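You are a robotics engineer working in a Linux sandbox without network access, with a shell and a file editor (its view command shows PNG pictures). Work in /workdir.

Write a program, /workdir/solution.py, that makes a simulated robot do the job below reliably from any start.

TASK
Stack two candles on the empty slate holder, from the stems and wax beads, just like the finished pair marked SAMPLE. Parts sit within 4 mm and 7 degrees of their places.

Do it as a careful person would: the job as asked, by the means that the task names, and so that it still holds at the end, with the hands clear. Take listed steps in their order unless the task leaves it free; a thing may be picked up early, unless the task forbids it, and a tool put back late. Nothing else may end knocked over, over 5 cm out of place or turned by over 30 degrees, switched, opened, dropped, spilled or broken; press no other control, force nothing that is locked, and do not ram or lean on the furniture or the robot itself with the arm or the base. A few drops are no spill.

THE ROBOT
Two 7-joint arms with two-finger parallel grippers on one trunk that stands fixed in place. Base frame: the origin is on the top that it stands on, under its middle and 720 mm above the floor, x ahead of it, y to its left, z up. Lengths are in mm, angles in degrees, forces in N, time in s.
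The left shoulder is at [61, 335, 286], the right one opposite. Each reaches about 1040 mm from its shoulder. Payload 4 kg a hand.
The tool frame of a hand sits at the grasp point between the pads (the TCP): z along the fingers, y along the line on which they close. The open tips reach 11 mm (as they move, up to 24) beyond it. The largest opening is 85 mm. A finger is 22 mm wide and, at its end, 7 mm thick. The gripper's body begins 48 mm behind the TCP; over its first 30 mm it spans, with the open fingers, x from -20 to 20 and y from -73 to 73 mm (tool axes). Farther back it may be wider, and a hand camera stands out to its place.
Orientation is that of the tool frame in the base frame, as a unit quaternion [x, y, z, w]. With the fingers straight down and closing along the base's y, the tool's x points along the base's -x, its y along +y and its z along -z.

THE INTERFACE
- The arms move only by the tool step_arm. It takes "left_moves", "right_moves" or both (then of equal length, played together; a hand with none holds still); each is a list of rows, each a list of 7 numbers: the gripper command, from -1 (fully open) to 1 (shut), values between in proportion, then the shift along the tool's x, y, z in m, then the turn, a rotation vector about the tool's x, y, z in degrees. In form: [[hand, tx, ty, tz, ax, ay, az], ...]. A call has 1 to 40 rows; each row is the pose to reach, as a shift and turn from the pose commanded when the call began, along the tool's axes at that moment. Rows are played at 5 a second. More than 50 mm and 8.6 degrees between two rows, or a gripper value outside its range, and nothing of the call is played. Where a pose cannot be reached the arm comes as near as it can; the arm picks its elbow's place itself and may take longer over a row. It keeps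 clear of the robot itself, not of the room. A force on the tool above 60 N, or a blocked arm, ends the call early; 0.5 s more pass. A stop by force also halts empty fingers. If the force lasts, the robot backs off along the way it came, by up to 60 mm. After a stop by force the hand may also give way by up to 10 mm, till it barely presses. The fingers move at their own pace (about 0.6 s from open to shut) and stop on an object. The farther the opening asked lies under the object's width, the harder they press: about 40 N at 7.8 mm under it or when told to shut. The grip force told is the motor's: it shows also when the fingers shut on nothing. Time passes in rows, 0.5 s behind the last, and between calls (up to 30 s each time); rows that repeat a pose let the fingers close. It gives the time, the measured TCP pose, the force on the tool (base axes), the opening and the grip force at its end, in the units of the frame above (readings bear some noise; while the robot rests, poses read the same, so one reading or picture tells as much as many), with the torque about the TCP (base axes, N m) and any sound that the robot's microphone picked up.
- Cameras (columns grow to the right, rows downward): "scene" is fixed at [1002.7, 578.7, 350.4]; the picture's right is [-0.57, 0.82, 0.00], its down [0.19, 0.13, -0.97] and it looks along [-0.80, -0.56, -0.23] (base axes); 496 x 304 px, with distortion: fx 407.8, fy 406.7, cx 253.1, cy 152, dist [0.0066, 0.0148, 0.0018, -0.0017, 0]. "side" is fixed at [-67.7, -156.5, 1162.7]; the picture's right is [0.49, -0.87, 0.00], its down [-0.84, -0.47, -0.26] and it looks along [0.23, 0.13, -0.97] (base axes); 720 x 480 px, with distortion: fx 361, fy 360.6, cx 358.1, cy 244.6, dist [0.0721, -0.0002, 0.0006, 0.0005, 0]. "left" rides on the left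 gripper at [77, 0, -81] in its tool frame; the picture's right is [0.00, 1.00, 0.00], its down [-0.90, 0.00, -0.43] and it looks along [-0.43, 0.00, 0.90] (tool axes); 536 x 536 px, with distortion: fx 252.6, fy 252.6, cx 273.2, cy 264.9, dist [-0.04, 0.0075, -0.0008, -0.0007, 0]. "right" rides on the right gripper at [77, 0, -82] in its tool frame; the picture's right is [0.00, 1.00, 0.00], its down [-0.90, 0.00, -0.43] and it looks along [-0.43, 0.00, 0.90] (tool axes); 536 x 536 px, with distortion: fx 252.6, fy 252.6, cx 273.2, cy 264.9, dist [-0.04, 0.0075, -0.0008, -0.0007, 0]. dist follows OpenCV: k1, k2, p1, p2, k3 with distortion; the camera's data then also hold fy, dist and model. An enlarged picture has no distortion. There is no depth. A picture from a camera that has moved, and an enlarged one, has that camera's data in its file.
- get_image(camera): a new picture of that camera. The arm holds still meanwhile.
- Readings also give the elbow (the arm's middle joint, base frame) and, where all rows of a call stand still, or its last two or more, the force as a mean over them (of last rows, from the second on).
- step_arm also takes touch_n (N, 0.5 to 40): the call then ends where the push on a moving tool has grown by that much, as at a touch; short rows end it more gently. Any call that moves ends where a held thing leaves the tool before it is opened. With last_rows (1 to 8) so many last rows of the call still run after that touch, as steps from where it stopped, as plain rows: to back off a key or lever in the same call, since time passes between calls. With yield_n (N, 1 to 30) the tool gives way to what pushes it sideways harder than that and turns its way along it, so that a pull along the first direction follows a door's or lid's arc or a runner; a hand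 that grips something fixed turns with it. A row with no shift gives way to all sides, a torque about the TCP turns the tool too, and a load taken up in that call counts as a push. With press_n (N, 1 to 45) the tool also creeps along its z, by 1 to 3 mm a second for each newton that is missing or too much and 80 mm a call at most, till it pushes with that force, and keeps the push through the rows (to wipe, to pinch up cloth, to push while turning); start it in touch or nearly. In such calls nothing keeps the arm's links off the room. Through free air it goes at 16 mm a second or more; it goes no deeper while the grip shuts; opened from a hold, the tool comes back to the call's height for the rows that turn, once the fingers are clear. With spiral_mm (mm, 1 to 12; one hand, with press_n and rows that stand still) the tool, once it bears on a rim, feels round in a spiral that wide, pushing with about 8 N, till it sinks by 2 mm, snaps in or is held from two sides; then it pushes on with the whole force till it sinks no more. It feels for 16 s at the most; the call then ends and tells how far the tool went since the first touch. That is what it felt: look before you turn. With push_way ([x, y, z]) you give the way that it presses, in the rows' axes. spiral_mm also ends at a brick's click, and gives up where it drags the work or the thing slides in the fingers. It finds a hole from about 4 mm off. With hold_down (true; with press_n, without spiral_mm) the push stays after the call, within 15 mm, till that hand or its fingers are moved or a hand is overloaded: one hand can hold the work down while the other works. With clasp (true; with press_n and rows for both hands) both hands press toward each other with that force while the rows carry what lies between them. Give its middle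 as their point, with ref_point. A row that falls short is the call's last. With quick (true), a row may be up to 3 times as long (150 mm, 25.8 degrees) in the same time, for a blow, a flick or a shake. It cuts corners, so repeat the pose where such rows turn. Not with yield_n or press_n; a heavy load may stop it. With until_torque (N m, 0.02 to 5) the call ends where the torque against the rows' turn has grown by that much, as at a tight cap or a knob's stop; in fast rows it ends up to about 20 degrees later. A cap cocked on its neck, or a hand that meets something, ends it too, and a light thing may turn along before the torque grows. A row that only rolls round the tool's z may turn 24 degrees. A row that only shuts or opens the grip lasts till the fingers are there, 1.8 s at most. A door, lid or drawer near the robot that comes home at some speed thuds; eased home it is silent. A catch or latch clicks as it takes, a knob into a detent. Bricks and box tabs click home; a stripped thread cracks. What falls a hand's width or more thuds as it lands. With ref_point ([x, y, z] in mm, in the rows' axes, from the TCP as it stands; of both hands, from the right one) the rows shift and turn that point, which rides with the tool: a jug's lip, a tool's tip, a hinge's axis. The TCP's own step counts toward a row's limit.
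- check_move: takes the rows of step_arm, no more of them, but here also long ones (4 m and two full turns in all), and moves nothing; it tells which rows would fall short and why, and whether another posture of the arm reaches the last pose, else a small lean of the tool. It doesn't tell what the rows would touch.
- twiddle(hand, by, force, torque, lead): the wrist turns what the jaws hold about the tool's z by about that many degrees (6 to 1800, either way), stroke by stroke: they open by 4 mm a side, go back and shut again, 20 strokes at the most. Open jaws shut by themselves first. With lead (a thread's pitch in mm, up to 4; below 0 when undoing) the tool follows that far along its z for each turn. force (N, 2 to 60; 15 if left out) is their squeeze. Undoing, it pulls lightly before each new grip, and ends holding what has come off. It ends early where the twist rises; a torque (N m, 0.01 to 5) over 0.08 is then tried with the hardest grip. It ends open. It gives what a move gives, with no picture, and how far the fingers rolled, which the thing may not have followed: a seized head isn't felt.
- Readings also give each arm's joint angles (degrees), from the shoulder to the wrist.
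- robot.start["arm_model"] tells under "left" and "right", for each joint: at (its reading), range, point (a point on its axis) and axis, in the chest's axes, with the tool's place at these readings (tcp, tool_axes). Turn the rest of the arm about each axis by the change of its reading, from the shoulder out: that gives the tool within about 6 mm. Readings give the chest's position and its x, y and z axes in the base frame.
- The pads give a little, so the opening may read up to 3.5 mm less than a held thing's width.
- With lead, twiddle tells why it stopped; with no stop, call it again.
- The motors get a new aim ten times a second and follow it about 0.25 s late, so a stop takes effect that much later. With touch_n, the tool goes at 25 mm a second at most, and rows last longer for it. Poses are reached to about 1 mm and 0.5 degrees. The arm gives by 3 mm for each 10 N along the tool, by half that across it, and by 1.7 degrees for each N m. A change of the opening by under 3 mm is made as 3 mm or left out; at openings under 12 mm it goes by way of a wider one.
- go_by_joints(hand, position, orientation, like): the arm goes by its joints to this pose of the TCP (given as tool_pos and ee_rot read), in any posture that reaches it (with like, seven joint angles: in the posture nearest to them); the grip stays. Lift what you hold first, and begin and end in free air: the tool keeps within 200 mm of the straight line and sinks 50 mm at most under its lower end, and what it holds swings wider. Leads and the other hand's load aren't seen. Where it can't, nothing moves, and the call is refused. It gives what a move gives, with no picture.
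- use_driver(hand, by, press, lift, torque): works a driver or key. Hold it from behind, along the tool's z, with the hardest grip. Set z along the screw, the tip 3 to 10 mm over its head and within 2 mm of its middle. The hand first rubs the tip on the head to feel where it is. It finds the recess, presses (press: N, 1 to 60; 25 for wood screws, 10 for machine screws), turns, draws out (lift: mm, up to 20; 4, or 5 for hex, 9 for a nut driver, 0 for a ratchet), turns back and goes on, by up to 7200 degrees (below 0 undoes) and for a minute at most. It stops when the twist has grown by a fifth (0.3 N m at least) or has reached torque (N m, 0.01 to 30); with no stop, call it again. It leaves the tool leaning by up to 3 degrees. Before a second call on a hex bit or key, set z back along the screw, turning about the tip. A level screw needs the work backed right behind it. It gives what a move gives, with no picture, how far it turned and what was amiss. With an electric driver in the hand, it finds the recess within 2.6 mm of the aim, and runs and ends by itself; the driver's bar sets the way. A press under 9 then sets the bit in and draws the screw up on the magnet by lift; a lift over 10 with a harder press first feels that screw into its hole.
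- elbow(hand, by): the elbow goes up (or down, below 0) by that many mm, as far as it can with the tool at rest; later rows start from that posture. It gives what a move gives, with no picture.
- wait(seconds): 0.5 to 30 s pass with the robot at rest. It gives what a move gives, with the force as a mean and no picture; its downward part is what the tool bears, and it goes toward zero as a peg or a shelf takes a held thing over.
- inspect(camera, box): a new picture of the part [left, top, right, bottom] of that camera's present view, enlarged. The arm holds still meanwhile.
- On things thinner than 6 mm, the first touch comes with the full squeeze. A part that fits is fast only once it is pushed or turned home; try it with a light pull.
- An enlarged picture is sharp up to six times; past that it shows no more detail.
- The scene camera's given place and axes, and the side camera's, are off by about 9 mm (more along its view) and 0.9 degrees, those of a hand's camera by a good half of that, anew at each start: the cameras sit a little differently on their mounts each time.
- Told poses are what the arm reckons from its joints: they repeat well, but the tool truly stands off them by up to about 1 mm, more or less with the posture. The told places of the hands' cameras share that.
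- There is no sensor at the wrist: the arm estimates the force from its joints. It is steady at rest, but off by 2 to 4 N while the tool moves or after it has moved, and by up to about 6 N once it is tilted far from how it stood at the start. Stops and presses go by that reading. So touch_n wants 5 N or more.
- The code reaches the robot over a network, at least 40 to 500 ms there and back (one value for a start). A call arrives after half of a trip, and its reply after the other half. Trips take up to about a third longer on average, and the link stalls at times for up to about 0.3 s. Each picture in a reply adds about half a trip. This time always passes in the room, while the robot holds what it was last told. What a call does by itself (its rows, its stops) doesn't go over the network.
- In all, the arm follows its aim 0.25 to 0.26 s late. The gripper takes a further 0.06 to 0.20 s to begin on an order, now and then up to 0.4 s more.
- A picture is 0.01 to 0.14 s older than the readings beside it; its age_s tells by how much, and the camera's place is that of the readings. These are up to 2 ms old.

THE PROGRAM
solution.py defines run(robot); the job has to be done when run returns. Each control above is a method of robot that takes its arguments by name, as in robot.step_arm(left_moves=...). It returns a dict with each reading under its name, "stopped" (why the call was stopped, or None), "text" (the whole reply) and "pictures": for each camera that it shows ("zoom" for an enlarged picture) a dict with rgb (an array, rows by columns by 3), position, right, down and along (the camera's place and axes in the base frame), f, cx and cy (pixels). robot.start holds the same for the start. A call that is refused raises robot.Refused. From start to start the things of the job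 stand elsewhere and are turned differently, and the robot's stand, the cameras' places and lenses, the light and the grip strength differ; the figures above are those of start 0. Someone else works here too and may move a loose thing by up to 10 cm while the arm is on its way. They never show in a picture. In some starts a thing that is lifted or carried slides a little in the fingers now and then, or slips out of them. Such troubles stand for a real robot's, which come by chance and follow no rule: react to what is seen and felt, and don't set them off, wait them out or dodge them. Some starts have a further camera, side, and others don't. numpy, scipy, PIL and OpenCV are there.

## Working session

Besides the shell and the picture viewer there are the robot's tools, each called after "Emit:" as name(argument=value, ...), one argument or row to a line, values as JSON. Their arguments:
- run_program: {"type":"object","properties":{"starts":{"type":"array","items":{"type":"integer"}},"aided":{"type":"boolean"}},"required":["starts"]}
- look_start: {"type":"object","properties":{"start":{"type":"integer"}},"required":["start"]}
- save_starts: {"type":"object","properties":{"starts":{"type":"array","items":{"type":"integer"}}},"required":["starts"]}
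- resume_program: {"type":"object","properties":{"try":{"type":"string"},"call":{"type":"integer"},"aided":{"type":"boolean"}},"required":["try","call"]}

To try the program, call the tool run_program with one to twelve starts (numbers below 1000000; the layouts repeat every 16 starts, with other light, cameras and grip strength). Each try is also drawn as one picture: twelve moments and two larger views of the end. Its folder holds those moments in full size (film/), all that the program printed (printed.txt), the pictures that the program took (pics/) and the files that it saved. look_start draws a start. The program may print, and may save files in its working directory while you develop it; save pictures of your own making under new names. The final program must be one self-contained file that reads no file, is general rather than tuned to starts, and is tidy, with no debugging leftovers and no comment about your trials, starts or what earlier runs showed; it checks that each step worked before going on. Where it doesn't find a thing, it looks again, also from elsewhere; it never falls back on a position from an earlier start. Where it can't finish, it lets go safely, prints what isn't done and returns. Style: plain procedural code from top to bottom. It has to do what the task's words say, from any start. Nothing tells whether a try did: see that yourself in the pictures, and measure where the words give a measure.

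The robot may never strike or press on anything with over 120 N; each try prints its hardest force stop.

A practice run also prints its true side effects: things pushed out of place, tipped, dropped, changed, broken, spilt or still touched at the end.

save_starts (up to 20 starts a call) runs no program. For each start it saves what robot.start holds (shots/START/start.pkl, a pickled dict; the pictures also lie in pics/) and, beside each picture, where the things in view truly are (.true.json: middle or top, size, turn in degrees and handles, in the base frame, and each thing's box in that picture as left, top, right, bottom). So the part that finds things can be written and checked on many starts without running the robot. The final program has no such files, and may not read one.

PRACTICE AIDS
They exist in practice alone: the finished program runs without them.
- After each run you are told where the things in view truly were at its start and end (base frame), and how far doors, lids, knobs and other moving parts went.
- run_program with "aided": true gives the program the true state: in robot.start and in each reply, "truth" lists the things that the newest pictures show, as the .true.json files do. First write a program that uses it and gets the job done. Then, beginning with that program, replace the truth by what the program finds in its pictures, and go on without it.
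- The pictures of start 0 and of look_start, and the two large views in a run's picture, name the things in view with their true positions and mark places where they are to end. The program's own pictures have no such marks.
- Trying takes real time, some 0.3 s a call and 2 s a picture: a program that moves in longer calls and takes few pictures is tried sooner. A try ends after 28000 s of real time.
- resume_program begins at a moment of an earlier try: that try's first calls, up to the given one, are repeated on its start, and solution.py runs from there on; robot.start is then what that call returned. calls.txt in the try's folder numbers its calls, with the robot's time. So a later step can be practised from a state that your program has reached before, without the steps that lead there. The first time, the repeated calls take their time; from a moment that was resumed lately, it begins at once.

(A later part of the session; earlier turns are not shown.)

```bash
cd /workdir && cat src/00_head* src/10_kin* src/20_move* src/25_go*
```

```text
"""Stacks two candles from stems and wax beads on the empty slate holder, as the sample shows them.

The hand cameras survey the table, read the sample and measure every part before it is taken and again
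before it is seated. Lengths are in mm, angles in degrees. A thing is a dict with its name, kind, centre
and axes; its last axis runs along its bore or its length.
"""
import cv2
import numpy as np
from scipy.optimize import least_squares
from scipy.spatial.transform import Rotation

UP = np.array([0.0, 0.0, 1.0])
HANDS = ("left", "right")

# The robot and the room. A block is [x, y, heading, half length, half width, rounding, bottom, top].
FRAME_BLOCKS = [[60, -330, 0, 0, 0, 47, 0, 240], [60, 330, 0, 0, 0, 47, 0, 240],
                [20, -330, 0, 18, 28, 6, 0, 85], [20, 330, 0, 18, 28, 6, 0, 85],
                [60, -332, 0, 0, 0, 62, 225, 335], [60, 332, 0, 0, 0, 62, 225, 335],
                [0, 0, 0, 0, 0, 52, 0, 48], [0, 0, 0, 0, 0, 47, 48, 90],
                [20, 0, 0, 50, 25, 3, 85, 109], [-60, 0, 0, 20, 0, 37, 85, 121]]
FRAME_RODS = [([-6, 0, 110], [-235, 0, 980], 23), ([-230, 0, 900], [-230, 0, 1100], 130)]
WALL_NORMAL, WALL, TABLE_FRONT = np.array([-0.7071, 0.7071, 0.0]), 430.0, -350.0
LINK_FLOOR, CEILING, CLUTTER_TOP = 70.0, 920.0, 80.0
JOINT_RESERVE = np.array([8, 8, 8, 3, 8, 6, 8])
JOINT_WEIGHT = np.array([1.0, 1.2, 0.9, 1.0, 0.6, 0.6, 0.25])
PARKED = {"left": [-45, 5, 0, 100, 0, 75], "right": [-50, 5, 0, 100, 0, 75]}
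PATH_GAPS = [30.0, 24.0, 18.0]
TOUCH, SLACK_GRIP = 7.0, 2.0
# Wax cracks in a hard grip, so the fingers are asked to close only so far under a part's width.
BEAD_SQUEEZE, STEM_SQUEEZE = 4.0, 2.7
# After a miss, a part is tried again a little to one side.
PROBES = [(0, 0), (0, 0), (2.5, 0), (-1.2, 2.2), (-1.2, -2.2), (-2.5, 0), (1.2, 2.2), (1.2, -2.2)]
TRIES_PER_PART = 7
# Leans of the hand from a part's axis in order of preference: to seat it, and to move a bead into the open.
LEANS = dict(bead=[32, 25, 42, 52], stem=[20, 10, 28, 55], lying=[55, 70, 49, -55, -70, 85, -85, 30])
CLEARING_LEANS = dict(bead=[0, 15, -15, 32, -30, 52], lying=[30, 50, 70, 88, -50, -70, -88, 115, 140, -115, -140])

# The parts: radius and height, and outlines as (radius, height above the middle).
KINDS = dict(blue="disc", white="disc", yellow="saucer", purple="saucer", green="drum", orange="drum",
             pink="ball", teal="ball", red="cone", brown="cone")
SIZES = dict(disc=(25, 16), saucer=(22.5, 20), drum=(16.5, 22), ball=(18, 28), cone=(19, 26), stem=(5, 146))
PROFILES = dict(disc=[(17, -8), (24.1, -6.5), (25, -4.5), (25, 4.5), (24.1, 6.5), (17, 8)],
                saucer=[(13, -10), (22.5, -4.7), (22.5, 4.7), (13, 10)],
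                drum=[(15, -11), (16.5, -9.5), (16.5, 9.5), (15, 11)],
                ball=[(np.sqrt(18 ** 2 - z ** 2), z) for z in np.linspace(-14, 14, 9)],
                cone=[(17, -13), (19, -11), (19, -5), (8.5, 13)],
                stem=[(4.1, -73), (5, -72), (5, 56), (2.55, 65)])
STEMS = ("first stem", "second stem")
STEM_RADIUS, STEM_LENGTH = SIZES["stem"]
WICK = [(1.0, 65), (1.0, 73)]
BORE, STACK_ROOM, STEM_PLAY = 5.65, 120, 13.0
SLATE, SLATE_TOP = (100, 42.5), 14.0
SOCKET_X, SOCKET_RADIUS, SOCKET_FLOOR, SOCKET_TOP = 58.0, 15.0, 16.0, 34.0
BOARD, BOARD_TOP, BLOCK_TOP = (117.5, 77.5), 6.0, 30.0
CANDLE_TOP = SOCKET_FLOOR + STEM_LENGTH

# Colours as ranges of hue, saturation and value, once the table's colour has been set right.
TABLE_COLOUR = np.array([0.54, 0.615, 0.525])
PALETTE = dict(blue=[(217, 234), (0.42, 1), (0.15, 2)], white=[(15, 70), (0, 0.16), (0.55, 2)],
               yellow=[(45, 64), (0.47, 1), (0.4, 2)], purple=[(280, 300), (0.36, 1), (0.15, 2)],
               green=[(98, 118), (0.41, 1), (0.15, 2)], orange=[(21, 32), (0.58, 1), (0.55, 2)],
               pink=[(342, 360), (0.22, 0.5), (0.4, 2)], teal=[(165, 182), (0.45, 1), (0.12, 2)],
               red=[(-3, 10), (0.6, 1), (0.22, 2)], brown=[(19, 30), (0.55, 0.75), (0.12, 0.47)],
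               board=[(21, 31), (0.4, 0.55), (0.33, 0.68)], slate=[(0, 360), (0, 0.06), (0.24, 0.46)],
               cream=[(40, 55), (0.24, 0.46), (0.44, 2)], table=[(85, 150), (0.1, 0.33), (0.15, 2)])
# A lying stem faces the light, and a held one is in the shade of the hand.
PALETTE.update({"pale cream": [(41, 62), (0.12, 0.46), (0.44, 2)], "shaded cream": [(37, 55), (0.24, 0.53), (0.2, 2)]})
# On a stem the flanks of a bead lie in the shade of the beads above it.
PALETTE.update({name + " flank": PALETTE[name] for name in KINDS})
PALETTE.update({"orange flank": [(18, 32), (0.68, 1), (0.3, 2)], "brown flank": [(22, 31), (0.5, 0.62), (0.15, 0.47)],
                "pink flank": [(325, 360), (0.25, 0.5), (0.28, 2)], "purple flank": [(280, 305), (0.38, 1), (0.15, 2)]})
# The least shares of a thing that a fit must have in view, on outer edges, on inner edges and in its colour.
LEAST_SHARES = dict(bead=(0.55, 0.6, 0.45, 0.25), stem=(0.3, 0.5, 0.05, 0.3),
                    holder=(0.4, 0.45, 0.4, 0.3), board=(0.4, 0.5, 0.5, 0.4))

# A level grid over the table, and views that sweep it: hand, aim, distance, heading and slant.
CELL = 2.5
GRID = np.stack(np.meshgrid(np.arange(-520, 760, CELL), np.arange(-720, 560, CELL)), -1)
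ON_TABLE = (GRID @ WALL_NORMAL[:2] > TABLE_FRONT) & (GRID @ WALL_NORMAL[:2] < WALL)
SWEEP = [("left", [340, 150, 0], 390, 20, 14), ("left", [340, 150, 0], 390, -120, 14),
         ("left", [130, -80, 0], 390, -30, 14), ("left", [130, -80, 0], 390, -170, 14),
         ("left", [-60, 175, 70], 380, 175, 42), ("right", [130, -80, 0], 390, 20, 14),
         ("right", [130, -80, 0], 390, 160, 14), ("right", [-60, 175, 70], 430, 135, 42),
         ("right", [-130, -250, 0], 390, 100, 14), ("right", [-150, -400, 0], 390, 120, 14),
         ("right", [-150, -400, 0], 390, -120, 14)]


# ---------------------------------------------------------------- geometry helpers

def unit(v):
    v = np.asarray(v, float)
    return v / np.maximum(np.linalg.norm(v, axis=-1, keepdims=True), 1e-9)


def norm(v):
    return np.linalg.norm(v, axis=-1)


def angle_between(a, b):
    return np.degrees(np.arccos(np.clip((unit(a) * unit(b)).sum(-1), -1, 1)))


def turn(axis, degrees):
    return Rotation.from_rotvec(np.multiply.outer(np.radians(degrees), unit(axis))).as_matrix()


def frame_of(axis):
    """Three axes as columns, the last along the given one."""
    side = unit(np.cross([0, 1.0, 0] if abs(axis[2]) > 0.82 else UP, axis))
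    return np.column_stack([side, np.cross(axis, side), axis])


def hand_axes(heading, lean):
    """The tool leans out of the vertical towards a heading, camera uppermost, jaws level."""
    return turn(UP, heading) @ turn([0, 1, 0], -np.asarray(lean, float)) @ np.diag([1.0, -1, -1])


# ---------------------------------------------------------------- arm kinematics

def read_arm(start, hand):
    """The arm's model, with its joints kept off their ends and away from singular postures."""
    arm = {key: np.array(value, float) for key, value in start["arm_model"][hand].items()}
    arm["axis"], arm["chest"] = unit(arm["axis"]), np.array(start["chest position"], float)
    arm["low"] = np.maximum(arm["range"][:, 0] + JOINT_RESERVE, [-180, -25, -115, 20, -130, 14, -180])
    arm["high"] = np.minimum(arm["range"][:, 1] - JOINT_RESERVE, [180, 100, 115, 180, 130, 180, 180])
    return arm


def forward(arm, q):
    """Tool places, tool axes, joint points and joint axes for rows of joint angles."""
    q = np.atleast_2d(q)
    R = np.tile(np.eye(3), (len(q), 1, 1))
    shift = np.tile(arm["chest"], (len(q), 1))
    points, axes = [], []
    for i in range(7):
        point, axis = arm["point"][i], arm["axis"][i]
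        points.append(R @ point + shift)
        axes.append(R @ axis)
        R = R @ turn(axis, q[:, i] - arm["at"][i])
        shift = points[-1] - R @ point
    return R @ arm["tcp"] + shift, R @ arm["tool_axes"].T, np.stack(points, 1), np.stack(axes, 1)


def follow(arm, q, p, R, steps=4):
    """The joint angles nearest to q that reach the poses, and which of them are in range."""
    q = np.atleast_2d(q).astype(float)
    for step in range(steps + 1):
        at, now, points, axes = forward(arm, q)
        miss = np.hstack([(p - at) / 300, Rotation.from_matrix(R @ now.transpose(0, 2, 1)).as_rotvec()])
        if step < steps:
            J = np.concatenate([np.cross(axes, (at[:, None] - points) / 300), axes], 2)
            gain = np.linalg.solve(J.transpose(0, 2, 1) @ J + 1e-4 * np.eye(6), miss[..., None])
            q = q + np.clip(np.degrees((J @ gain)[..., 0]), -25, 25)
    return q, (norm(miss) < 4e-3) & (joint_room(arm, q) > 0)


def joint_room(arm, q):
    """Degrees left to the nearest joint end, less a reserve."""
    return np.minimum(q - arm["low"], arm["high"] - q).min(-1)


def postures(arm, p, R):
    """Elbow-up postures for each pose: the pose's index and the joint angles."""
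    _, rest, points, axes = (a[0] for a in forward(arm, np.zeros(7)))
    sign = np.sign(axes[:, 1] + axes[:, 2])
    shoulder = points[1]
    upper, fore = points[3, 2] - points[1, 2], points[5, 2] - points[3, 2]
    line = p - R[:, :, 2] * norm(arm["tcp"] - arm["point"][5]) - shoulder
    length = norm(line)
    swings = np.radians(np.arange(-60, 61, 15))
    index = np.repeat(np.flatnonzero((length > 235) & (length < upper + fore - 10)), len(swings))
    if not len(index):
        return index, np.zeros((0, 7))
    swing = np.resize(swings, len(index))[:, None]
    line, length = line[index], length[index, None]
    side = unit(np.cross(UP, line))
    along = (upper ** 2 - fore ** 2 + length ** 2) / (2 * length)
    out = np.cross(unit(line), side) * np.cos(swing) + side * np.sin(swing)
    elbow = unit(line) * along + out * np.sqrt(upper ** 2 - along ** 2)
    hinge = unit(np.cross(elbow, line))
    upper_axes = np.stack([np.cross(hinge, unit(elbow)), hinge, unit(elbow)], 2)
    bend = angle_between(elbow, line - elbow)
    wrist_axes = (upper_axes @ turn([0, 1, 0], bend)).transpose(0, 2, 1) @ R[index] @ rest.T
    q = np.column_stack([euler_zyz(upper_axes), bend, euler_zyz(wrist_axes)])
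    leaning_back = q * [1, -1, 1, 1, 1, 1, 1] + [180, 0, 180, 0, 0, 0, 0]
    q, index = np.vstack([q, leaning_back]), np.tile(index, 2)
    q = (q * sign + 180) % 360 - 180
    near = joint_room(arm, q) > -5
    if not near.any():
        return index[near], q[near]
    q, good = follow(arm, q[near], p[index[near]], R[index[near]], 3)
    return index[near][good], q[good]


def euler_zyz(R):
    return np.degrees(np.column_stack([np.arctan2(R[:, 1, 2], R[:, 0, 2]), np.arccos(np.clip(R[:, 2, 2], -1, 1)),
                                       np.arctan2(R[:, 2, 1], -R[:, 2, 0])]))


# ---------------------------------------------------------------- clearances

def tip_reach(opening):
    """How far the finger tips stand out beyond the TCP."""
    return float(np.interp(opening, [0, 20, 43, 60, 75, 85], [24, 23.8, 22, 19, 15, 11]))


def hand_balls(opening):
    """The hand as balls [x, y, z, radius] in the tool frame."""
    gap, tip = opening / 2, tip_reach(opening)
    half = [[x, gap + 3.5, tip - 3.5, 3.5] for x in (-7.5, 0, 7.5)]
    half += [[x, gap + 7, tip - back, 7] for x in (-4.5, 4.5) for back in (13, 25, 37)]
    knee, root = np.array([gap + 21, tip - 55]), np.array([57, -72 - opening / 6])
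    half += [[x, *(knee + (root - knee) * k), 12] for x in (-6, 6) for k in (0, 0.5, 1)]
    half += [[0, 24, -85, 20], [0, 14, -66, 19], [62, 30, -153, 19]]
    middle = [[0, 0, -125, 41], [0, 0, -165, 41], [-41, 0, -96, 21], [-41, 0, -112, 21],
              [12, 0, -56, 8], [82, 0, -99, 20], [52, 0, -116, 10], [62, 0, -153, 19]]
    return np.array(half + [[x, -y, z, r] for x, y, z, r in half] + middle)


def placed(balls, p, R):
    """Tool-frame balls at each of the poses."""
    centres = p[:, None] + balls[:, :3] @ R.transpose(0, 2, 1)
    return np.concatenate([centres, np.broadcast_to(balls[:, 3:], centres.shape[:2] + (1,))], 2)


def link_balls(p, points):
    """Upper arm (6 balls), forearm (6) and wrist (3) for each posture."""
    runs = [(points[:, 1], points[:, 3], np.linspace(0.2, 1, 6), [50, 48, 48, 48, 52, 64]),
            (points[:, 3], points[:, 5], np.linspace(0.17, 1, 6), [52, 44, 42, 42, 46, 54]),
            (points[:, 5], p, np.array([0.13, 0.25, 0.36]), [44, 40, 39])]
    centres = np.concatenate([a[:, None] + (b - a)[:, None] * k[:, None] for a, b, k, _ in runs], 1)
    radii = np.concatenate([run[3] for run in runs]).astype(float)
    return np.concatenate([centres, np.broadcast_to(radii[:, None], centres.shape[:2] + (1,))], 2)


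def gap_to_blocks(balls, blocks):
    """Least gap to upright blocks [x, y, heading, half length, half width, rounding, bottom, top]."""
    gap = np.full(balls.shape[:-1], 999.0)
    for x, y, heading, long, wide, rounding, bottom, top in blocks:
        c, s = np.cos(np.radians(heading)), np.sin(np.radians(heading))
        dx, dy = balls[..., 0] - x, balls[..., 1] - y
        flat = np.hypot(np.maximum(abs(c * dx + s * dy) - long, 0), np.maximum(abs(c * dy - s * dx) - wide, 0)) - rounding
        high = np.maximum(bottom - balls[..., 2], balls[..., 2] - top)
        gap = np.minimum(gap, np.hypot(np.maximum(flat, 0), np.maximum(high, 0)) + np.minimum(np.maximum(flat, high), 0))
    return (gap - balls[..., 3]).min(-1)


def gap_to_rod(balls, a, b, radius):
    a, b = np.asarray(a, float)[..., None, :], np.asarray(b, float)[..., None, :]
    k = np.clip(((balls[..., :3] - a) * (b - a)).sum(-1) / ((b - a) ** 2).sum(-1), 0, 1)
    return (norm(balls[..., :3] - a - (b - a) * k[..., None]) - balls[..., 3] - radius).min(-1)


def gap_to_frame(balls):
    """Least gap to the robot's fixed parts: arm bases and camera mast."""
    return np.minimum.reduce([gap_to_blocks(balls, FRAME_BLOCKS)] + [gap_to_rod(balls, *rod) for rod in FRAME_RODS])


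# ---------------------------------------------------------------- moving the arms

def call(job, name, **arguments):
    reply = getattr(job["robot"], name)(**arguments)
    if "left_tool_pos" in reply:
        job["now"] = reply
    return reply


def other(hand):
    return "left" if hand == "right" else "right"


def joints(job, hand):
    return np.array(job["now"][hand + "_joint angles"], float)


def tool_pose(job, hand):
    return np.array(job["now"][hand + "_tool_pos"], float), Rotation.from_quat(job["now"][hand + "_ee_rot"]).as_matrix()


def opening_of(job, hand):
    return float(job["now"][hand + "_opening"])


def arm_rods(job, hand, q):
    """An arm as thick rods, for the other arm to keep away from."""
    p, R, points, _ = (a[0] for a in forward(job["arms"][hand], q))
    return [(points[1], points[3], 62), (points[3], points[5], 56), (points[5], p - 140 * R[:, 2], 45),
            (p - 150 * R[:, 2] + 20 * R[:, 0], p - 45 * R[:, 2], 85)]


def gaps(arm, q, balls, blocks, rods):
    """For each posture the least gap to the robot itself, and the least gap to the things."""
    p, R, points, _ = forward(arm, q)
    tool, links = placed(balls, p, R), link_balls(p, points)
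    both = np.concatenate([tool, links], 1)
    own = [gap_to_frame(both[:, np.r_[:len(balls), len(balls) + 3:len(balls) + 15]]),
           gap_to_rod(tool, points[:, 1], points[:, 3], 48),
           (WALL - both[..., :3] @ WALL_NORMAL - both[..., 3]).min(1),
           (links[..., 2] - links[..., 3]).min(1) - LINK_FLOOR, CEILING - (both[..., 2] + both[..., 3]).max(1)]
    own += [gap_to_rod(both, *rod) - 15 for rod in rods]
    return np.minimum.reduce(own), gap_to_blocks(both, blocks)


def clear_share(room, a, b, margin):
    """How much of each straight joint move from a row of a to a row of b is clear; less margin will do near the room's ends."""
    a, b = np.broadcast_arrays(np.atleast_2d(a), np.atleast_2d(b))
    own_end, things_end = room["end gaps"]
    counts = (norm((b - a) * JOINT_WEIGHT) / 2.5).astype(int) + 1
    done, alive = np.zeros(len(a), int), np.arange(len(a))
    while len(alive):
        k = np.minimum((done[alive, None] + np.arange(1, 9)) / counts[alive, None], 1)
        q = (a[alive, None] + (b - a)[alive, None] * k[..., None]).reshape(-1, 7)
        own, things = gaps(room["arm"], q, room["balls"], room["blocks"], room["rods"])
        away = norm((q[:, None] - room["ends"]) * JOINT_WEIGHT)
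        good = own > np.minimum((own_end - 2 + 0.4 * np.maximum(away - 6, 0)).min(1), margin)
        good &= things > np.minimum((things_end - 2 + 0.6 * np.maximum(away - 3, 0)).min(1), margin)
        good &= forward(room["arm"], q)[0][:, 2] > room["lowest"]
        run = np.cumprod(good.reshape(-1, 8), 1).sum(1)
        done[alive] += run
        alive = alive[(run == 8) & (done[alive] < counts[alive])]
    return np.minimum(done / counts, 1)


def connect(room, random):
    """Grows a tree of clear moves from each end of the room till they meet; gives the path and its margin, or None."""
    arm, (start, goal) = room["arm"], room["ends"]
    if clear_share(room, start, goal, PATH_GAPS[0])[0] == 1:
        return room["ends"], PATH_GAPS[0]
    trees = [([start], [-1]), ([goal], [-1])]
    for attempt, margin in enumerate(np.repeat(PATH_GAPS, 8)):
        aims = start + (goal - start) * random.random((24, 1)) + random.normal(size=(24, 7)) * (10 + 3 * attempt)
        aims, tips = np.vstack([np.clip(aims, arm["low"], arm["high"]), *room["trail"]]), []
        for nodes, parents in trees[::1 if attempt % 2 else -1]:
            known = np.array(nodes)
            nearest = norm((aims[:, None] - known) * JOINT_WEIGHT).argmin(1)
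            share = clear_share(room, known[nearest], aims, margin)
            aims = known[nearest] + (aims - known[nearest]) * share[:, None]
            tips.append(len(nodes) + np.arange(len(aims)))
            nodes += list(aims)
            parents += list(nearest)
        if (share == 1).any():
            halves = [[], []]
            for half, (nodes, parents), tip in zip(halves, trees, tips[::1 if attempt % 2 else -1]):
                at = tip[(share == 1).argmax()]
                while at >= 0:
                    half.append(nodes[at])
                    at = parents[at]
            rest, path = halves[0][::-1] + halves[1][1:], [start]
            while len(rest) > 1:
                reach = np.flatnonzero(clear_share(room, rest[0], rest[1:], margin) == 1)
                rest = rest[(reach[-1] if len(reach) else 0) + 1:]
                path.append(rest[0])
            return np.array(path), margin
    return None


def carrying_cost(arm, paths):
    """The length of each path, counted for more where the tool is high up or near the table's edge."""
    moves = np.diff(paths, axis=1)
    q = paths[:, :-1, None] + moves[:, :, None] * (np.arange(6)[:, None] + 0.5) / 6
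    p = forward(arm, q.reshape(-1, 7))[0].reshape(q.shape[:3] + (3,))
    risk = 1 + np.maximum(p[..., 2] - 200, 0) / 60 + np.clip((TABLE_FRONT + 130 - p @ WALL_NORMAL) / 25, 0, 10)
    return (norm(moves * JOINT_WEIGHT) * risk.mean(2) + 20).sum(1)


def kept_low(room, random, path, margin):
    """The path, bent so that it runs low and over the table where there is room for that."""
    arm = room["arm"]
    best, least = path, carrying_cost(arm, path[None])[0]
    if len(path) == 2:
        path = np.array([path[0], path.mean(0), path[1]])
    for spread in np.geomspace(20, 4, 16):
        if least < 1.3 * norm((path[-1] - path[0]) * JOINT_WEIGHT) + 20 * len(path):
            break
        tries = np.tile(path, (100, 1, 1))
        tries[:, 1:-1] += random.normal(size=(100, len(path) - 2, 7)) * spread * random.random((100, len(path) - 2, 1))
        tries[:, 1:-1] = np.clip(tries[:, 1:-1], arm["low"], arm["high"])
        costs = carrying_cost(arm, tries)
        picks = np.argsort(costs)[[0, 1, 2, 4, 6, 9, 13, 18]]
        clear = clear_share(room, tries[picks, :-1].reshape(-1, 7), tries[picks, 1:].reshape(-1, 7), margin).reshape(8, -1).min(1) == 1
        if clear.any():
            path, cost = tries[picks[clear][0]], costs[picks[clear][0]]
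            best, least = (path, cost) if cost < least else (best, least)
    return best


def find_path(job, hand, start, goal, balls, resting, carrying):
    """Postures from start to goal with clear straight joint moves between them, past the other arm at rest; or None."""
    arm, ends = job["arms"][hand], np.array([start, goal])
    room = dict(arm=arm, ends=ends, balls=balls, blocks=obstacles(job), rods=arm_rods(job, other(hand), resting),
                lowest=min(forward(arm, ends)[0][:, 2].min() - 10, 110), trail=job["trail"][hand][-12:])
    room["end gaps"] = gaps(arm, ends, balls, room["blocks"], room["rods"])
    found = connect(room, job["random"])
    return found and (kept_low(room, job["random"], *found) if carrying else found[0])


def grip_value(opening):
    return float(np.clip(1 - opening / 42.5, -1, 1))


def set_opening(job, hand, opening):
    job["grip"][hand] = grip_value(opening)
    call(job, "step_arm", **{hand + "_moves": [[job["grip"][hand], 0, 0, 0, 0, 0, 0]] * 3})


def gripping(job, hand):
    """Whether something keeps the fingers from the opening asked."""
    asked = (1 - job["grip"][hand]) * 42.5
    return job["now"][hand + "_grip_force"] > SLACK_GRIP or opening_of(job, hand) > asked + 1.4


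def glide(job, hand, way, R=None, **options):
    """Straight moves through (place, mm a row), turning on the first; tells whether they ran to their end."""
    start, axes = tool_pose(job, hand)
    spin = np.zeros(3) if R is None else Rotation.from_matrix(axes.T @ R).as_rotvec(degrees=True)
    rows, at = [], start
    for place, step in way:
        count = int(min(max(norm(place - at) / step, 0 if rows else norm(spin) / 4) + 1, 40 - len(rows) - len(way)))
        shares = np.linspace(0, 1, max(count, 1) + 1)[1:]
        rows += [[job["grip"][hand], *((at + (place - at) * k - start) @ axes / 1000), *(spin * (1 if rows else k))] for k in shares]
        at = place
    return call(job, "step_arm", **{hand + "_moves": rows}, **options)["stopped"] is None


def arrive(job, hand, plan):
    """Brings the tool to the free pose at which a plan starts; tells whether it got there."""
    def close_by(distance, degrees):
        p, R = tool_pose(job, hand)
        return norm(p - plan["start"]) < distance and np.degrees(Rotation.from_matrix(R.T @ plan["R"]).magnitude()) < degrees

    if not close_by(15, 12) and not (park(job, other(hand)) and travel(job, hand, plan["posture"])):
        return False
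    return close_by(3, 2) or (glide(job, hand, [(plan["start"], 10)], plan["R"]) and close_by(4, 3))


def carried_balls(job, hand):
    """The hand with whatever it holds."""
    balls = hand_balls(opening_of(job, hand))
    held = job["held"][hand]
    return balls if held is None else np.vstack([balls, thing_balls(held)])


def travel(job, hand, goal):
    """Takes the arm to a posture along a clear path; tells whether it got there."""
    arm, holding = job["arms"][hand], job["held"][hand] is not None
    for attempt in range(4):
        path = find_path(job, hand, joints(job, hand), goal, carried_balls(job, hand), joints(job, other(hand)), holding)
        if path is None:
            return False
        on_course = True
        for corner in path[1:]:
            start = joints(job, hand)
            job["trail"][hand].append(start)
            for q in legs(arm, start, corner, 1 + attempt):
                p, R = (a[0] for a in forward(arm, q)[:2])
                try:
                    reply = call(job, "go_by_joints", hand=hand, position=p.tolist(), like=q.tolist(),
                                 orientation=Rotation.from_matrix(R).as_quat().tolist())
                except job["robot"].Refused as refusal:
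                    trace("refused", refusal, q.round())
                    on_course = False
                    break
                if holding and lost_hold(job, hand):
                    return False
                off = norm(forward(arm, joints(job, hand))[2][0] - forward(arm, q)[2][0]).max()
                if reply["stopped"] or off > 35 or abs(joints(job, hand) - q).max() > 45:
                    trace("off course", reply["stopped"], q.round(), joints(job, hand))
                    on_course = False
                    break
            if not on_course:
                break
        if on_course:
            return True
    return False


def legs(arm, start, end, fineness):
    """Postures along a straight joint move, spaced so that the tool stays near the chord of each leg."""
    for count in range(1, 9):
        q = start + (end - start) * np.linspace(0, 1, 2 * count + 1)[:, None]
        p = forward(arm, q)[0]
        bulge = p[1::2] - (p[:-1:2] + p[2::2]) / 2
        if norm(bulge).max() < 35 and abs(end - start)[:6].max() / count < 70 and abs(end - start)[6] / count < 130:
            break
    return start + (end - start) * np.linspace(0, 1, count * fineness + 1)[1:, None]


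def parked(job, hand):
    return np.append(PARKED[hand], np.clip(joints(job, hand)[6], -160, 160))


def park(job, hand):
    return abs(joints(job, hand) - parked(job, hand)).max() < 15 or travel(job, hand, parked(job, hand))


def lost_hold(job, hand):
    """Whether the hand is empty; a part that has slipped out of it is entered as fallen."""
    if job["held"][hand] and not gripping(job, hand):
        trace("! lost", job["held"][hand]["name"], tool_pose(job, hand)[0], job["now"]["stopped"])
        job["lost"][job["held"][hand]["name"]] = tool_pose(job, hand)[0] * [1, 1, 0]
        job["held"][hand] = None
    return job["held"][hand] is None
```

```bash
cd /workdir && cat src/30_see* src/35_find* src/36_sample*
```

```text
# ---------------------------------------------------------------- pictures

def make_view(job, hand, picture):
    """A picture without distortion or colour cast, with its camera's data."""
    rgb = np.asarray(picture["rgb"], np.float32) / 255
    if "dist" in picture:
        lens = np.array([[picture["f"], 0, picture["cx"]], [0, picture["fy"], picture["cy"]], [0, 0, 1]])
        square = np.array([[picture["f"], 0, picture["cx"]], [0, picture["f"], picture["cy"]], [0, 0, 1]])
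        maps = cv2.initUndistortRectifyMap(lens, np.array(picture["dist"], float), None, square, rgb.shape[1::-1], cv2.CV_32FC1)
        rgb = cv2.remap(rgb, *maps, cv2.INTER_CUBIC, borderMode=cv2.BORDER_REPLICATE).clip(0, 1)
        hue, strength, value = cv2.split(cv2.cvtColor(cv2.blur(rgb, (5, 5)), cv2.COLOR_RGB2HSV))
        table = (abs(hue - 120) < 45) & (abs(strength - 0.18) < 0.11) & (value > 0.3)
        if table.mean() > 0.03:
            job["gain"][hand] = TABLE_COLOUR / np.median(rgb[table], 0)
    rgb = np.minimum(rgb * job["gain"][hand], job["gain"][hand].min()).astype(np.float32)
    view = dict(hand=hand, f=picture["f"], middle=np.array([picture["cx"], picture["cy"]]), slack=0.0, maps={},
                told=(np.array(picture["position"], float), np.column_stack([picture[key] for key in ("right", "down", "along")])),
                hsv=cv2.cvtColor(cv2.GaussianBlur(rgb, (0, 0), 0.8), cv2.COLOR_RGB2HSV),
                lab=cv2.GaussianBlur(cv2.cvtColor(rgb / 1.5, cv2.COLOR_RGB2Lab), (0, 0), 0.6))
    set_mount(view, job["mount_error"][hand])
    view["free"] = np.ones(rgb.shape[:2], np.float32)
    p, R = tool_pose(job, hand)
    return behind(view, [p + part @ R.T for part in hand_parts(opening_of(job, hand))])


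def behind(view, bodies):
    """The view without what these convex bodies cover."""
    free = view["free"].copy()
    for corners in bodies:
        cv2.fillConvexPoly(free, cv2.convexHull(project(view, corners).clip(-9999, 9999).astype(np.int32)), 0)
    return dict(view, free=free)


def body_of(thing, spare=0.0):
    """Points all round a bead or a stem."""
    profile = [(radius + spare, z + np.sign(z) * spare) for radius, z in PROFILES[thing["kind"]]]
    return thing["centre"] + revolved(profile) @ thing["axes"].T


def take_view(job, hand):
    return make_view(job, hand, call(job, "get_image", camera=hand)["pictures"][hand])


def take_zoom(job, view, points):
    """An enlarged picture of the part of a view that holds the points."""
    pixels, size = project(view, points), len(view["free"]) - 1
    pixels = pixels.clip(0, size)
    half = np.clip(np.ptp(pixels, axis=0).max() / 2 + 8, 45, size / 2)
    middle = np.clip((pixels.min(0) + pixels.max(0)) / 2, half, size - half)
    reply = call(job, "inspect", camera=view["hand"], box=[int(x) for x in (*(middle - half), *(middle + half))])
    return make_view(job, view["hand"], reply["pictures"]["zoom"])


def hand_parts(opening):
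    """The parts of the hand that its camera sees, as corners of convex bodies."""
    gap, tip = opening / 2, tip_reach(opening)
    pad = box(12, 4.5, tip - 39, tip + 1) + [0, gap + 3.5, 0]
    bone = np.vstack([box(9, 5, tip - 39, tip - 14) + [0, gap + 9, 0], box(15, 9, tip - 50, tip - 36) + [0, gap + 15, 0]])
    link = np.vstack([box(21, 18, tip - 50, tip - 43) + [0, gap + 14, 0], box(24, 34, -100, -85) + [0, 41, 0]])
    return [part * [1, side, 1] for part in (pad, bone, link) for side in (-1, 1)] + [box(25, 40, -100, -48)]


def set_mount(view, error):
    """Corrects the told camera by the mount's error: a shift and a rotation vector in the camera's axes."""
    eye, axes = view["told"]
    view["eye"], view["axes"] = eye + axes @ error[:3], axes @ Rotation.from_rotvec(error[3:], degrees=True).as_matrix()


def project(view, points):
    local = (points - view["eye"]) @ view["axes"]
    return view["middle"] + view["f"] * local[..., :2] / np.maximum(local[..., 2:], 1)


def cast(view, pixel, z):
    """The point at a height that a pixel shows."""
    way = view["axes"] @ np.append((pixel - view["middle"]) / view["f"], 1)
    return view["eye"] + way * (z - view["eye"][2]) / min(way[2], -0.05)


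def sample(image, pixels):
    """The image at rows of pixels; zero outside of it."""
    return cv2.remap(image, np.clip(pixels, -9, 9999).astype(np.float32), None, cv2.INTER_LINEAR)


def likeness(view, colour):
    """For each pixel, from 0 to 1, how well it fits a colour of the palette."""
    if colour not in view["maps"]:
        hue, strength, value = cv2.split(view["hsv"])
        hues, strengths, values = PALETTE[colour]
        off_hue = abs((hue - np.mean(hues) + 180) % 360 - 180) - (hues[1] - hues[0]) / 2
        off = [off_hue * np.clip(strength - 0.05, 0, 0.25) / 2]
        off += [np.maximum(low - x, x - high) / 0.08 for x, (low, high) in ((strength, strengths), (value, values))]
        view["maps"][colour] = (1 - np.maximum.reduce(off)).clip(0, 1).astype(np.float32)
    return view["maps"][colour]


# ---------------------------------------------------------------- fitting shapes to edges

def ring(radius, z, count=48, x=0.0):
    """Points and tangents of a level circle."""
    angles = np.arange(count) * 2 * np.pi / count
    cos, sin, zero = np.cos(angles), np.sin(angles), np.zeros(count)
    return np.column_stack([x + radius * cos, radius * sin, zero + z, -sin, cos, zero])


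def revolved(profile):
    return np.vstack([ring(1.0014 * radius, z)[:, :3] for radius, z in profile])


def box(long, wide, bottom, top):
    return np.array([[x, y, z] for x in (-long, long) for y in (-wide, wide) for z in (bottom, top)], float)


def outline(points, eye, count):
    """Evenly spread points and tangents on the outline of a convex body, as seen from the eye."""
    local = (points - eye) @ frame_of(unit(eye - points.mean(0)))
    flat = local[:, :2] / np.maximum(-local[:, 2:], 1) * 1000
    hull = cv2.convexHull(flat.astype(np.float32), returnPoints=False)[:, 0]
    loop = np.append(hull, hull[0])
    way = np.append(0, np.cumsum(norm(np.diff(flat[loop], axis=0)) + 1e-9))
    at = (np.arange(count) + 0.5) / count * way[-1]
    k = np.searchsorted(way, at) - 1
    along = points[loop[k + 1]] - points[loop[k]]
    return np.hstack([points[loop[k]] + along * ((at - way[k]) / (way[k + 1] - way[k]))[:, None], unit(along)])


def contours(thing, eye, fine):
    """The edges that a thing shows to an eye in its own frame, in groups: points with tangents, and colour if an outline."""
    if thing["kind"] == "board":
        return [(outline(box(*BOARD, 0, BOARD_TOP), eye, 120), "board")]
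    if thing["kind"] == "holder":
        groups = [(outline(box(SLATE[0] - 0.3, SLATE[1] - 0.3, 1, SLATE_TOP - 1), eye, 110), "slate")]
        for x, parts in zip((-SOCKET_X, SOCKET_X), thing["stacks"]):
            radii = [SOCKET_RADIUS, 6.0][:max(2 - len(parts), 0)]
            groups += [(np.vstack([ring(radius, SOCKET_TOP, 24, x) for radius in radii]), None)] if radii else []
        return groups
    if thing["kind"] == "stem":
        body = [(radius, max(z, thing["hidden"] - STEM_LENGTH / 2)) for radius, z in PROFILES["stem"]]
        sides, tip = outline(revolved(body), eye, 90), np.vstack([ring(*body[-1], 16), ring(*WICK[-1], 10)])
        if thing["hidden"]:
            return [(sides, "cream")] + [(tip, None)] * int(fine)
        lying, foot = bearing(thing) == "lying", outline(revolved(body[:3]), eye, 120)
        tip = outline(revolved(WICK), eye, 24) if lying or eye[2] < STEM_LENGTH / 2 + 10 else tip
        ends = np.vstack([tip, foot[foot[:, 2] < body[1][1] + 0.1]])
        return [(sides, "pale cream" if lying else "shaded cream"), (ends, None)]
    profile, up = PROFILES[thing["kind"]], np.sign(eye[2])
    groups = [(outline(revolved(profile), eye, 72), thing["name"])]
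    profile = profile[::-1] if up > 0 else profile
    z, rim = profile[0][1], profile[int(thing["kind"] == "disc")]
    if abs(eye[2] - z) > 0.3 * norm(eye) and not fine:
        groups.append((ring(BORE, z, 28), None))
    elif abs(eye[2] - z) > 0.3 * norm(eye):
        face = [ring(BORE + 1, z, 28), ring(BORE, z - up, 28)] + [ring(*rim, 36)] * (thing["kind"] != "saucer")
        far = ring(BORE, up - z, 40)
        crossing = far[:, :2] + (eye[:2] - far[:, :2]) * 2 * (z - up) / (eye[2] - far[0, 2])
        far = far[norm(crossing) < BORE - 0.5]
        groups += [(np.vstack(face), None)] + [(far, None)] * (len(far) > 8)
    return groups


def find_edges(view, pixels, normals, free, colour, reach):
    """Along each normal: the way in pixels to the edge that best agrees with the others, and its contrast."""
    half = round(3.5 * reach) + 4
    steps = np.arange(-half - 5, half + 6) / 2
    lines = pixels[:, None] + normals[:, None] * steps[:, None]
    lab = sum(sample(view["lab"], lines + normals[:, None, ::-1] * [k, -k]) for k in (-1, 0, 1)) / 3
    contrast = norm(lab[:, 6:-4] - lab[:, 4:-6] + lab[:, 7:-3] - lab[:, 3:-7]) / 2
    peak = (contrast >= np.roll(contrast, 1, 1)) & (contrast > np.roll(contrast, -1, 1))
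    worth = (peak * contrast ** 2 / (contrast ** 2 + 6) * (1 + contrast / 60) * free[:, None]).astype(np.float32)
    if colour:
        like = sample(likeness(view, colour), lines)
        worth *= 0.4 + np.maximum(like[:, :-10] - like[:, 10:], 0)
    grid = np.linspace(-1, 1, 11)
    shifts = np.stack(np.meshgrid(grid, grid, [-0.3, -0.15, 0, 0.15, 0.3]), -1).reshape(-1, 3)
    expected = 2 * reach * (shifts[:, :2] @ normals.T + shifts[:, 2:]) + half
    blur, rows = max(0.35 * reach, 1.2), np.arange(len(pixels))
    spread = cv2.GaussianBlur(worth, (0, 1), blur)
    votes = spread[rows, expected.round().astype(int)].sum(1) * (1 - 0.12 * (shifts ** 2 @ [1, 1, 8]))
    near = worth * np.exp(-((np.arange(2 * half + 1) - expected[votes.argmax(), :, None]) / (2 * blur)) ** 2)
    k = near[:, 1:-1].argmax(1) + 1
    before, top, after = (contrast[rows, k + i] for i in (-1, 0, 1))
    way = (k - half + np.clip(0.5 * (after - before) / np.maximum(2 * top - before - after, 1e-6), -0.5, 0.5)) / 2
    return way, top * (near[rows, k] > 0.01)


def fit(views, thing, freedom, reach, pivot=0.0):
    """The thing, moved till its contours lie on edges, with the share of them that do.

    Freedom is how far it may be off along x, y, z (mm) and about them (degrees); reach is how far edges are sought (mm).
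    The fit also allows for edges that bleed, and for views that are off by their slack (mm)."""
    freedom = np.array([*freedom, 0.4, 0.8, *np.repeat([view["slack"] for view in views], 2)])
    thing, moved = dict(thing), np.zeros(len(freedom))
    for span in np.append(np.geomspace(reach, 0.4, 6), 0.4):
        centre, axes = thing["centre"], thing["axes"]
        hinge, rows, found = centre + axes[:, 2] * pivot, [], ([], [])
        for k, view in enumerate(views):
            scale = view["f"] / max((centre - view["eye"]) @ view["axes"][:, 2], 40)
            width, slip = np.clip(span * scale, 1.6, 30), scale * np.eye(2 * len(views))[2 * k:2 * k + 2]
            view = dict(view, middle=view["middle"] + slip @ (moved * freedom)[8:])
            for edge, colour in contours(thing, (view["eye"] - centre) @ axes, scale > 2.6):
                at, inner = centre + edge[:, :3] @ axes.T, int(colour is None)
                pixels, local = project(view, at), (at - view["eye"]) @ view["axes"]
                normals = unit(project(view, at + 0.1 * edge[:, 3:] @ axes.T) - pixels)[:, ::-1] * [-1, 1]
                free = sample(view["free"], pixels[None])[0] > 0.99
                way, contrast = find_edges(view, pixels + normals * (moved * freedom)[6 + inner], normals, free, colour, width)
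                pull = np.column_stack([normals, -(normals * local[:, :2]).sum(1) / local[:, 2]]) @ view["axes"].T
                pull *= view["f"] / local[:, 2:]
                bleed = np.tile(np.eye(2)[inner], (len(at), 1))
                change = np.column_stack([pull, np.radians(np.cross(at - hinge, pull)), bleed, normals @ slip, way]) / width
                rows.append(np.column_stack([change, np.clip((contrast - 0.5) / 2, 0, 1)]))
                found[inner].append(np.where(free, (contrast > 1.2) & (abs(way) < max(0.9, 0.25 * scale)), np.nan))
        rows, step = np.vstack(rows), 0 * moved
        J, way = rows[:, :-2] * freedom, rows[:, -2]
        for spread in (2.0, 1.0, 0.6, 0.4, 0.4):
            weight = 4 * rows[:, -1] / (1 + ((way - J @ step) / spread) ** 2) ** 2
            step = np.linalg.solve((J.T * weight) @ J + np.eye(len(step)), (J.T * weight) @ way - moved)
        moved += step
        spin = Rotation.from_rotvec((step * freedom)[3:6], degrees=True).as_matrix()
        thing.update(centre=hinge + spin @ (centre - hinge) + (step * freedom)[:3], axes=spin @ axes)
    outer, inner = (np.concatenate(flags + [[]]) for flags in found)
    shares = [np.nanmean(flags) for flags in (outer, inner) if np.isfinite(flags).sum() > 9] or [0.0]
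    coloured, free = sum(colour_share(view, thing) for view in views)
    return dict(thing, seen=np.isfinite(outer).mean(), outer=shares[0], inner=shares[-1], colour=coloured / max(free, 1))


def turned_about(thing, hinge, spin):
    return dict(thing, centre=hinge + spin @ (thing["centre"] - hinge), axes=spin @ thing["axes"])


def leanings(thing, degrees, count, pivot=0.0):
    """The thing leaning by so much towards several sides, about a point on its axis."""
    hinge = thing["centre"] + thing["axes"][:, 2] * pivot
    return [turned_about(thing, hinge, turn(thing["axes"] @ side[:3], degrees)) for side in ring(1.0, 0.0, count)]


def colour_share(view, thing):
    """How much of what shows of a thing has its colour."""
    edge, colour = contours(thing, (view["eye"] - thing["centre"]) @ thing["axes"], False)[0]
    if thing["kind"] == "stem":
        points = np.linspace(thing["hidden"] - STEM_LENGTH / 2 + 3, PROFILES["stem"][2][1], 20)[None, :, None] * UP
    else:
        points = np.array([0.55, 0.8])[:, None, None] * edge[:, :3]
    pixels = project(view, thing["centre"] + points @ thing["axes"].T)
    free = sample(view["free"], pixels)
    return np.array([(sample(likeness(view, colour), pixels) * free).sum(), free.sum()])


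def grade(thing):
    return thing["outer"] + thing["inner"] + 0.5 * thing["colour"]


def trusted(thing):
    """Whether a fit has found enough of the thing's edges and colour."""
    least = LEAST_SHARES.get(thing["kind"], LEAST_SHARES["bead"])
    return all(thing[key] > share for key, share in zip(("seen", "outer", "inner", "colour"), least))


def best_fit(views, guesses, freedom, reach, pivot=0.0):
    """The best of the fits from several guesses, or None if none can be trusted."""
    fits = []
    for guess in guesses:
        fits.append(fit(views, guess, freedom, reach, pivot))
        if trusted(fits[-1]) and min(fits[-1]["outer"], fits[-1]["inner"] + 0.4 * bool(guess.get("hidden"))) > 0.85:
            break
    return max(filter(trusted, fits), key=grade, default=None)


# ---------------------------------------------------------------- finding things

def from_above(view, image, z):
    """The image laid onto the level grid at a height."""
    lens = np.array([[view["f"], 0, view["middle"][0]], [0, view["f"], view["middle"][1]], [0, 0, 1]])
    plane = view["axes"].T @ np.column_stack([[CELL, 0, 0], [0, CELL, 0], np.append(GRID[0, 0], z) - view["eye"]])
    laid = cv2.warpPerspective(image * view["free"], lens @ plane, GRID.shape[1::-1], flags=cv2.INTER_LINEAR | cv2.WARP_INVERSE_MAP)
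    cells = np.arange(len(GRID), dtype=np.float32)
    return laid * (plane[2, 0] * cells + plane[2, 1] * cells[:, None] + plane[2, 2] > 20)


def match_footprint(image, long, wide, rounding, heading=0.0, border=12.0):
    """How well a footprint is filled and its border is empty, at each place of the grid."""
    size = int((np.hypot(long, wide) + rounding + border) / CELL)
    steps = np.arange(-size, size + 1) * CELL
    x, y = np.moveaxis(np.stack(np.meshgrid(steps, steps), -1) @ turn(UP, heading)[:2, :2], 2, 0)
    out = np.hypot(np.maximum(abs(x) - long, 0), np.maximum(abs(y) - wide, 0)) - rounding
    inside, around = out <= 0, (out > 3) & (out < border)
    return cv2.filter2D(image, -1, (inside / inside.sum() - around / around.sum()).astype(np.float32))


def peaks(score, count, least, spacing):
    """The best places of the grid on the table, with their cells."""
    score, found = score * ON_TABLE, []
    while len(found) < count and score.max() > least:
        cell = np.unravel_index(score.argmax(), score.shape)
        found.append((GRID[cell], cell))
        score = score * (norm(GRID - GRID[cell]) > spacing)
    return found


def new_thing(name, kind, place, z, axes=np.eye(3), **more):
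    return dict(name=name, kind=kind, centre=np.append(place[:2], z), axes=axes, **more)


def by_sample(job, view, place):
    """Whether the line of sight to a place passes through a candle of the sample."""
    line = np.array([cast(view, project(view, place), z)[:2] for z in np.arange(SOCKET_TOP, CANDLE_TOP, 8)])
    return any(norm(line - candle["place"]).min() < 26 for candle in job["sample"])


def spot_bead(job, view, name):
    """The bead of this colour, standing about upright anywhere in the view, or None."""
    radius, height = SIZES[KINDS[name]]
    score = match_footprint(from_above(view, likeness(view, name), 0.7 * height + 3), 0, 0, radius, border=14)
    fits = []
    for place, _ in peaks(score, 3, 0.2, 25):
        guess = new_thing(name, KINDS[name], place, height / 2 + 3)
        rough = fit([view], guess, [20, 20, 3, 10, 10, 0], 8)
        if rough["outer"] > 0.5 and rough["colour"] > 0.25 and not by_sample(job, view, guess["centre"]):
            fits.append(best_fit([view], [rough] + leanings(guess, 15, 4), [20, 20, 3, 10, 10, 0], 4))
    return max(filter(None, fits), key=grade, default=None)


def spot_slabs(job, views, kind, count, **more):
    """The best boards or slate holders in the views together."""
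    colour, half, z = ("board", BOARD, BOARD_TOP) if kind == "board" else ("slate", SLATE, SLATE_TOP)
    laid = sum(from_above(view, likeness(view, colour), z) for view in views)
    laid /= np.maximum(sum(from_above(view, 1.0, z) for view in views), 1)
    headings = np.arange(0, 180, 6)
    scores = np.array([match_footprint(laid, *half, 0, heading) for heading in headings])
    guesses = [new_thing(kind, kind, place, 0, turn(UP, headings[scores[:, row, column].argmax()]), **more)
               for place, (row, column) in peaks(scores.max(0), count + 2, 0.25, 2 * half[1])]
    fits = [fit(shown(views, guess), guess, [20, 20, 1, 0, 0, 8], 10) for guess in guesses if shown(views, guess)]
    fits = [slab for slab in fits if trusted(slab) and not any(norm(slab["centre"][:2] - candle["place"]) < 85 for candle in job["sample"])]
    return sorted(fits, key=grade, reverse=True)[:count]


def shown(views, thing):
    """The views with a free line of sight to a good part of the thing."""
    half = dict(board=BOARD, holder=SLATE).get(thing["kind"], (0, 0))
    points = thing["centre"] + np.array([[x * half[0], y * half[1], 0] for x in (-0.8, -0.3, 0.3, 0.8) for y in (-0.8, 0.8)]) @ thing["axes"].T

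    def free_share(view):
        lines = points[:, None] + UP * 20 + (view["eye"] - points)[:, None] * np.linspace(0, 0.9, 15)[:, None]
        clear = gap_to_frame(np.concatenate([lines, np.zeros((len(points), 15, 1))], 2)) > 0
        return (clear * sample(view["free"], project(view, points)[None])[0]).mean()

    return [view for view in views if free_share(view) > 0.35]


def sockets_of(holder):
    return holder["centre"] + np.array([[-SOCKET_X, 0, SOCKET_TOP], [SOCKET_X, 0, SOCKET_TOP]]) @ holder["axes"].T


def spot_columns(views, colours, share, radius, count, least):
    """Places where something tall stands, with no colour counted for more than a share of its height."""
    heights, laid, seen = np.arange(42, 140, 12), 0, 1
    for view in views:
        for colour in colours:
            laid = laid + np.minimum(np.mean([from_above(view, likeness(view, colour), z) for z in heights], 0), share)
        seen = seen + from_above(view, 1.0, 90)
    return [place for place, _ in peaks(match_footprint(laid / seen, 0, 0, radius, border=radius + 10), count, least, 60)]


def spot_stems(views):
    """The stems that stand in the boards' blocks."""
    guesses = [new_thing("stem", "stem", place, BOARD_TOP + STEM_LENGTH / 2, hidden=BLOCK_TOP - BOARD_TOP)
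               for place in spot_columns(views, ["cream"], 1, STEM_RADIUS, 4, 0.12)]
    fits = [fit(shown(views, guess), guess, [10, 10, 0.5, 1, 1, 0], 6) for guess in guesses if len(shown(views, guess)) > 1]
    return sorted(filter(trusted, fits), key=grade, reverse=True)


def spot_clutter(views, known):
    """Blocks around whatever else covers the table, and the cells where the table is bare."""
    bare = np.max([from_above(view, likeness(view, "table"), 0) for view in views], 0) > 0.5
    seen = sum(from_above(view, 1.0, 0) for view in views) > 0.5
    cells = np.concatenate([GRID, np.zeros(GRID.shape[:2] + (2,))], 2)[:, :, None]
    covered = (seen & ~bare & (gap_to_blocks(cells, known) > 25)).astype(np.uint8)
    covered = cv2.morphologyEx(covered, cv2.MORPH_OPEN, np.ones((5, 5), np.uint8))
    count, labels = cv2.connectedComponents(covered)
    blocks = []
    for patch in (labels == label for label in range(1, count)):
        if ON_TABLE[patch].all() and 800 < patch.sum() * CELL ** 2 < 80000:
            middle, size, heading = cv2.minAreaRect(GRID[patch].astype(np.float32))
            blocks.append([*middle, heading, size[0] / 2, size[1] / 2, 5, 0, CLUTTER_TOP])
    return blocks, bare


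def agreeing(sightings):
    """The largest group of sightings (view, thing) that put the thing in one place; of equals, the latest."""
    groups = [[one for one in sightings if norm(one[1]["centre"] - thing["centre"]) < 22] for _, thing in sightings[::-1]]
    return max(groups, key=len, default=[])


def calibrate(job, sightings):
    """Finds how the hand cameras sit on their mounts, from sightings (view, mark, pixel, height, its tolerance)."""
    marks = sorted({sighting[1] for sighting in sightings})
    guesses = [np.median([cast(view, pixel, z) for view, name, pixel, z, _ in sightings if name == mark], 0) for mark in marks]
    views = {id(view): view for view, *_ in sightings}.values()

    def misses(x):
        for view in views:
            set_mount(view, x[:6] if view["hand"] == "left" else x[6:12])
        places = dict(zip(marks, x[12:].reshape(-1, 3)))
        rows = [[*(project(view, places[mark]) - pixel) / 0.7, (places[mark][2] - z) / tolerance]
                for view, mark, pixel, z, tolerance in sightings]
        return np.append(rows, x[:12] / np.tile([6, 6, 6, 0.6, 0.6, 0.6], 2))

    x = np.concatenate([job["mount_error"]["left"], job["mount_error"]["right"], *guesses])
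    for loss in ("soft_l1", "cauchy"):
        x = least_squares(misses, x, loss=loss, f_scale=1.5, xtol=1e-4).x
    job["mount_error"] = dict(left=x[:6], right=x[6:12])


# ---------------------------------------------------------------- reading the sample

def bead_shown(views, name, feet):
    """How clearly the slanted views show a bead's rim in its colour, for each of the places of its foot."""
    profile, height = np.array(PROFILES[KINDS[name]]), SIZES[KINDS[name]][1]
    levels = np.linspace(-4, 4, 3) - 5 * (KINDS[name] in ("drum", "cone"))
    radii, shares = np.interp(levels, profile[:, 1], profile[:, 0]), [np.zeros(len(feet))] * 2
    for view in views:
        way = view["eye"] - feet.mean(0)
        if angle_between(way, UP) > 27:
            sides = turn(UP, np.array([-50.0, -25, 0, 25, 50, -90, 90])) @ unit(way * [1, 1, 0])
            points = sides[:, None] * (radii + np.array([0, 0, 0, 0, 0, 5, 5])[:, None])[..., None] + UP * (levels[:, None] + height / 2)
            like = sample(likeness(view, name + " flank") * view["free"], project(view, feet[:, None] + points.reshape(-1, 3)))
            shares.append(np.maximum(like[:, :15].mean(1) - like[:, 15:].mean(1), 0))
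    return np.sort(shares, 0)[-2:].mean(0)


def stack_readings(views, place):
    """For each set of beads that fills a stem: its worth, order, place and weakest bead, for a candle near a place."""
    steps = np.arange(-15, 16, 3.0)
    feet = np.append(place, SOCKET_TOP) + np.stack(np.meshgrid(steps, steps, [0]), -1).reshape(-1, 3)
    total = sum(SIZES[kind][1] for kind in KINDS.values())
    shown, readings = {}, {}
    layer = {frozenset(): (np.zeros(len(feet)), np.ones(len(feet)), np.zeros((len(feet), 0), str))}
    while layer:
        higher = {}
        for names, (worth, weakest, order) in layer.items():
            z = stack_height(names)
            if z >= total - STACK_ROOM:
                k = worth.argmax()
                readings[names] = dict(worth=worth[k], weakest=weakest[k], order=list(map(str, order[k])), place=feet[k, :2])
            for name in set(KINDS) - names:
                if z + SIZES[KINDS[name]][1] > STACK_ROOM:
                    continue
                if (name, z) not in shown:
                    shown[name, z] = bead_shown(views, name, feet + UP * z)
                new = (worth + np.sqrt(shown[name, z]), np.minimum(weakest, shown[name, z]), np.column_stack([order, [name] * len(feet)]))
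                old = higher.get(names | {name}, new)
                better = new[0] > old[0]
                higher[names | {name}] = tuple(np.where(better, a.T, b.T).T for a, b in zip(new, old))
        layer = higher
    return readings


def stack_height(names):
    return sum(SIZES[KINDS[name]][1] for name in names)


def read_pair(views, places):
    """The two candles, among the places, that together show every bead once."""
    readings = [stack_readings(views, place) for place in places]
    pairs = [(one[names], two[frozenset(KINDS) - names]) for k, one in enumerate(readings) for two in readings[:k] for names in one]
    pairs = [pair for pair in pairs if abs(norm(pair[0]["place"] - pair[1]["place"]) - 2 * SOCKET_X) < 25]
    return max(pairs, key=lambda pair: pair[0]["worth"] + pair[1]["worth"], default=None)
```

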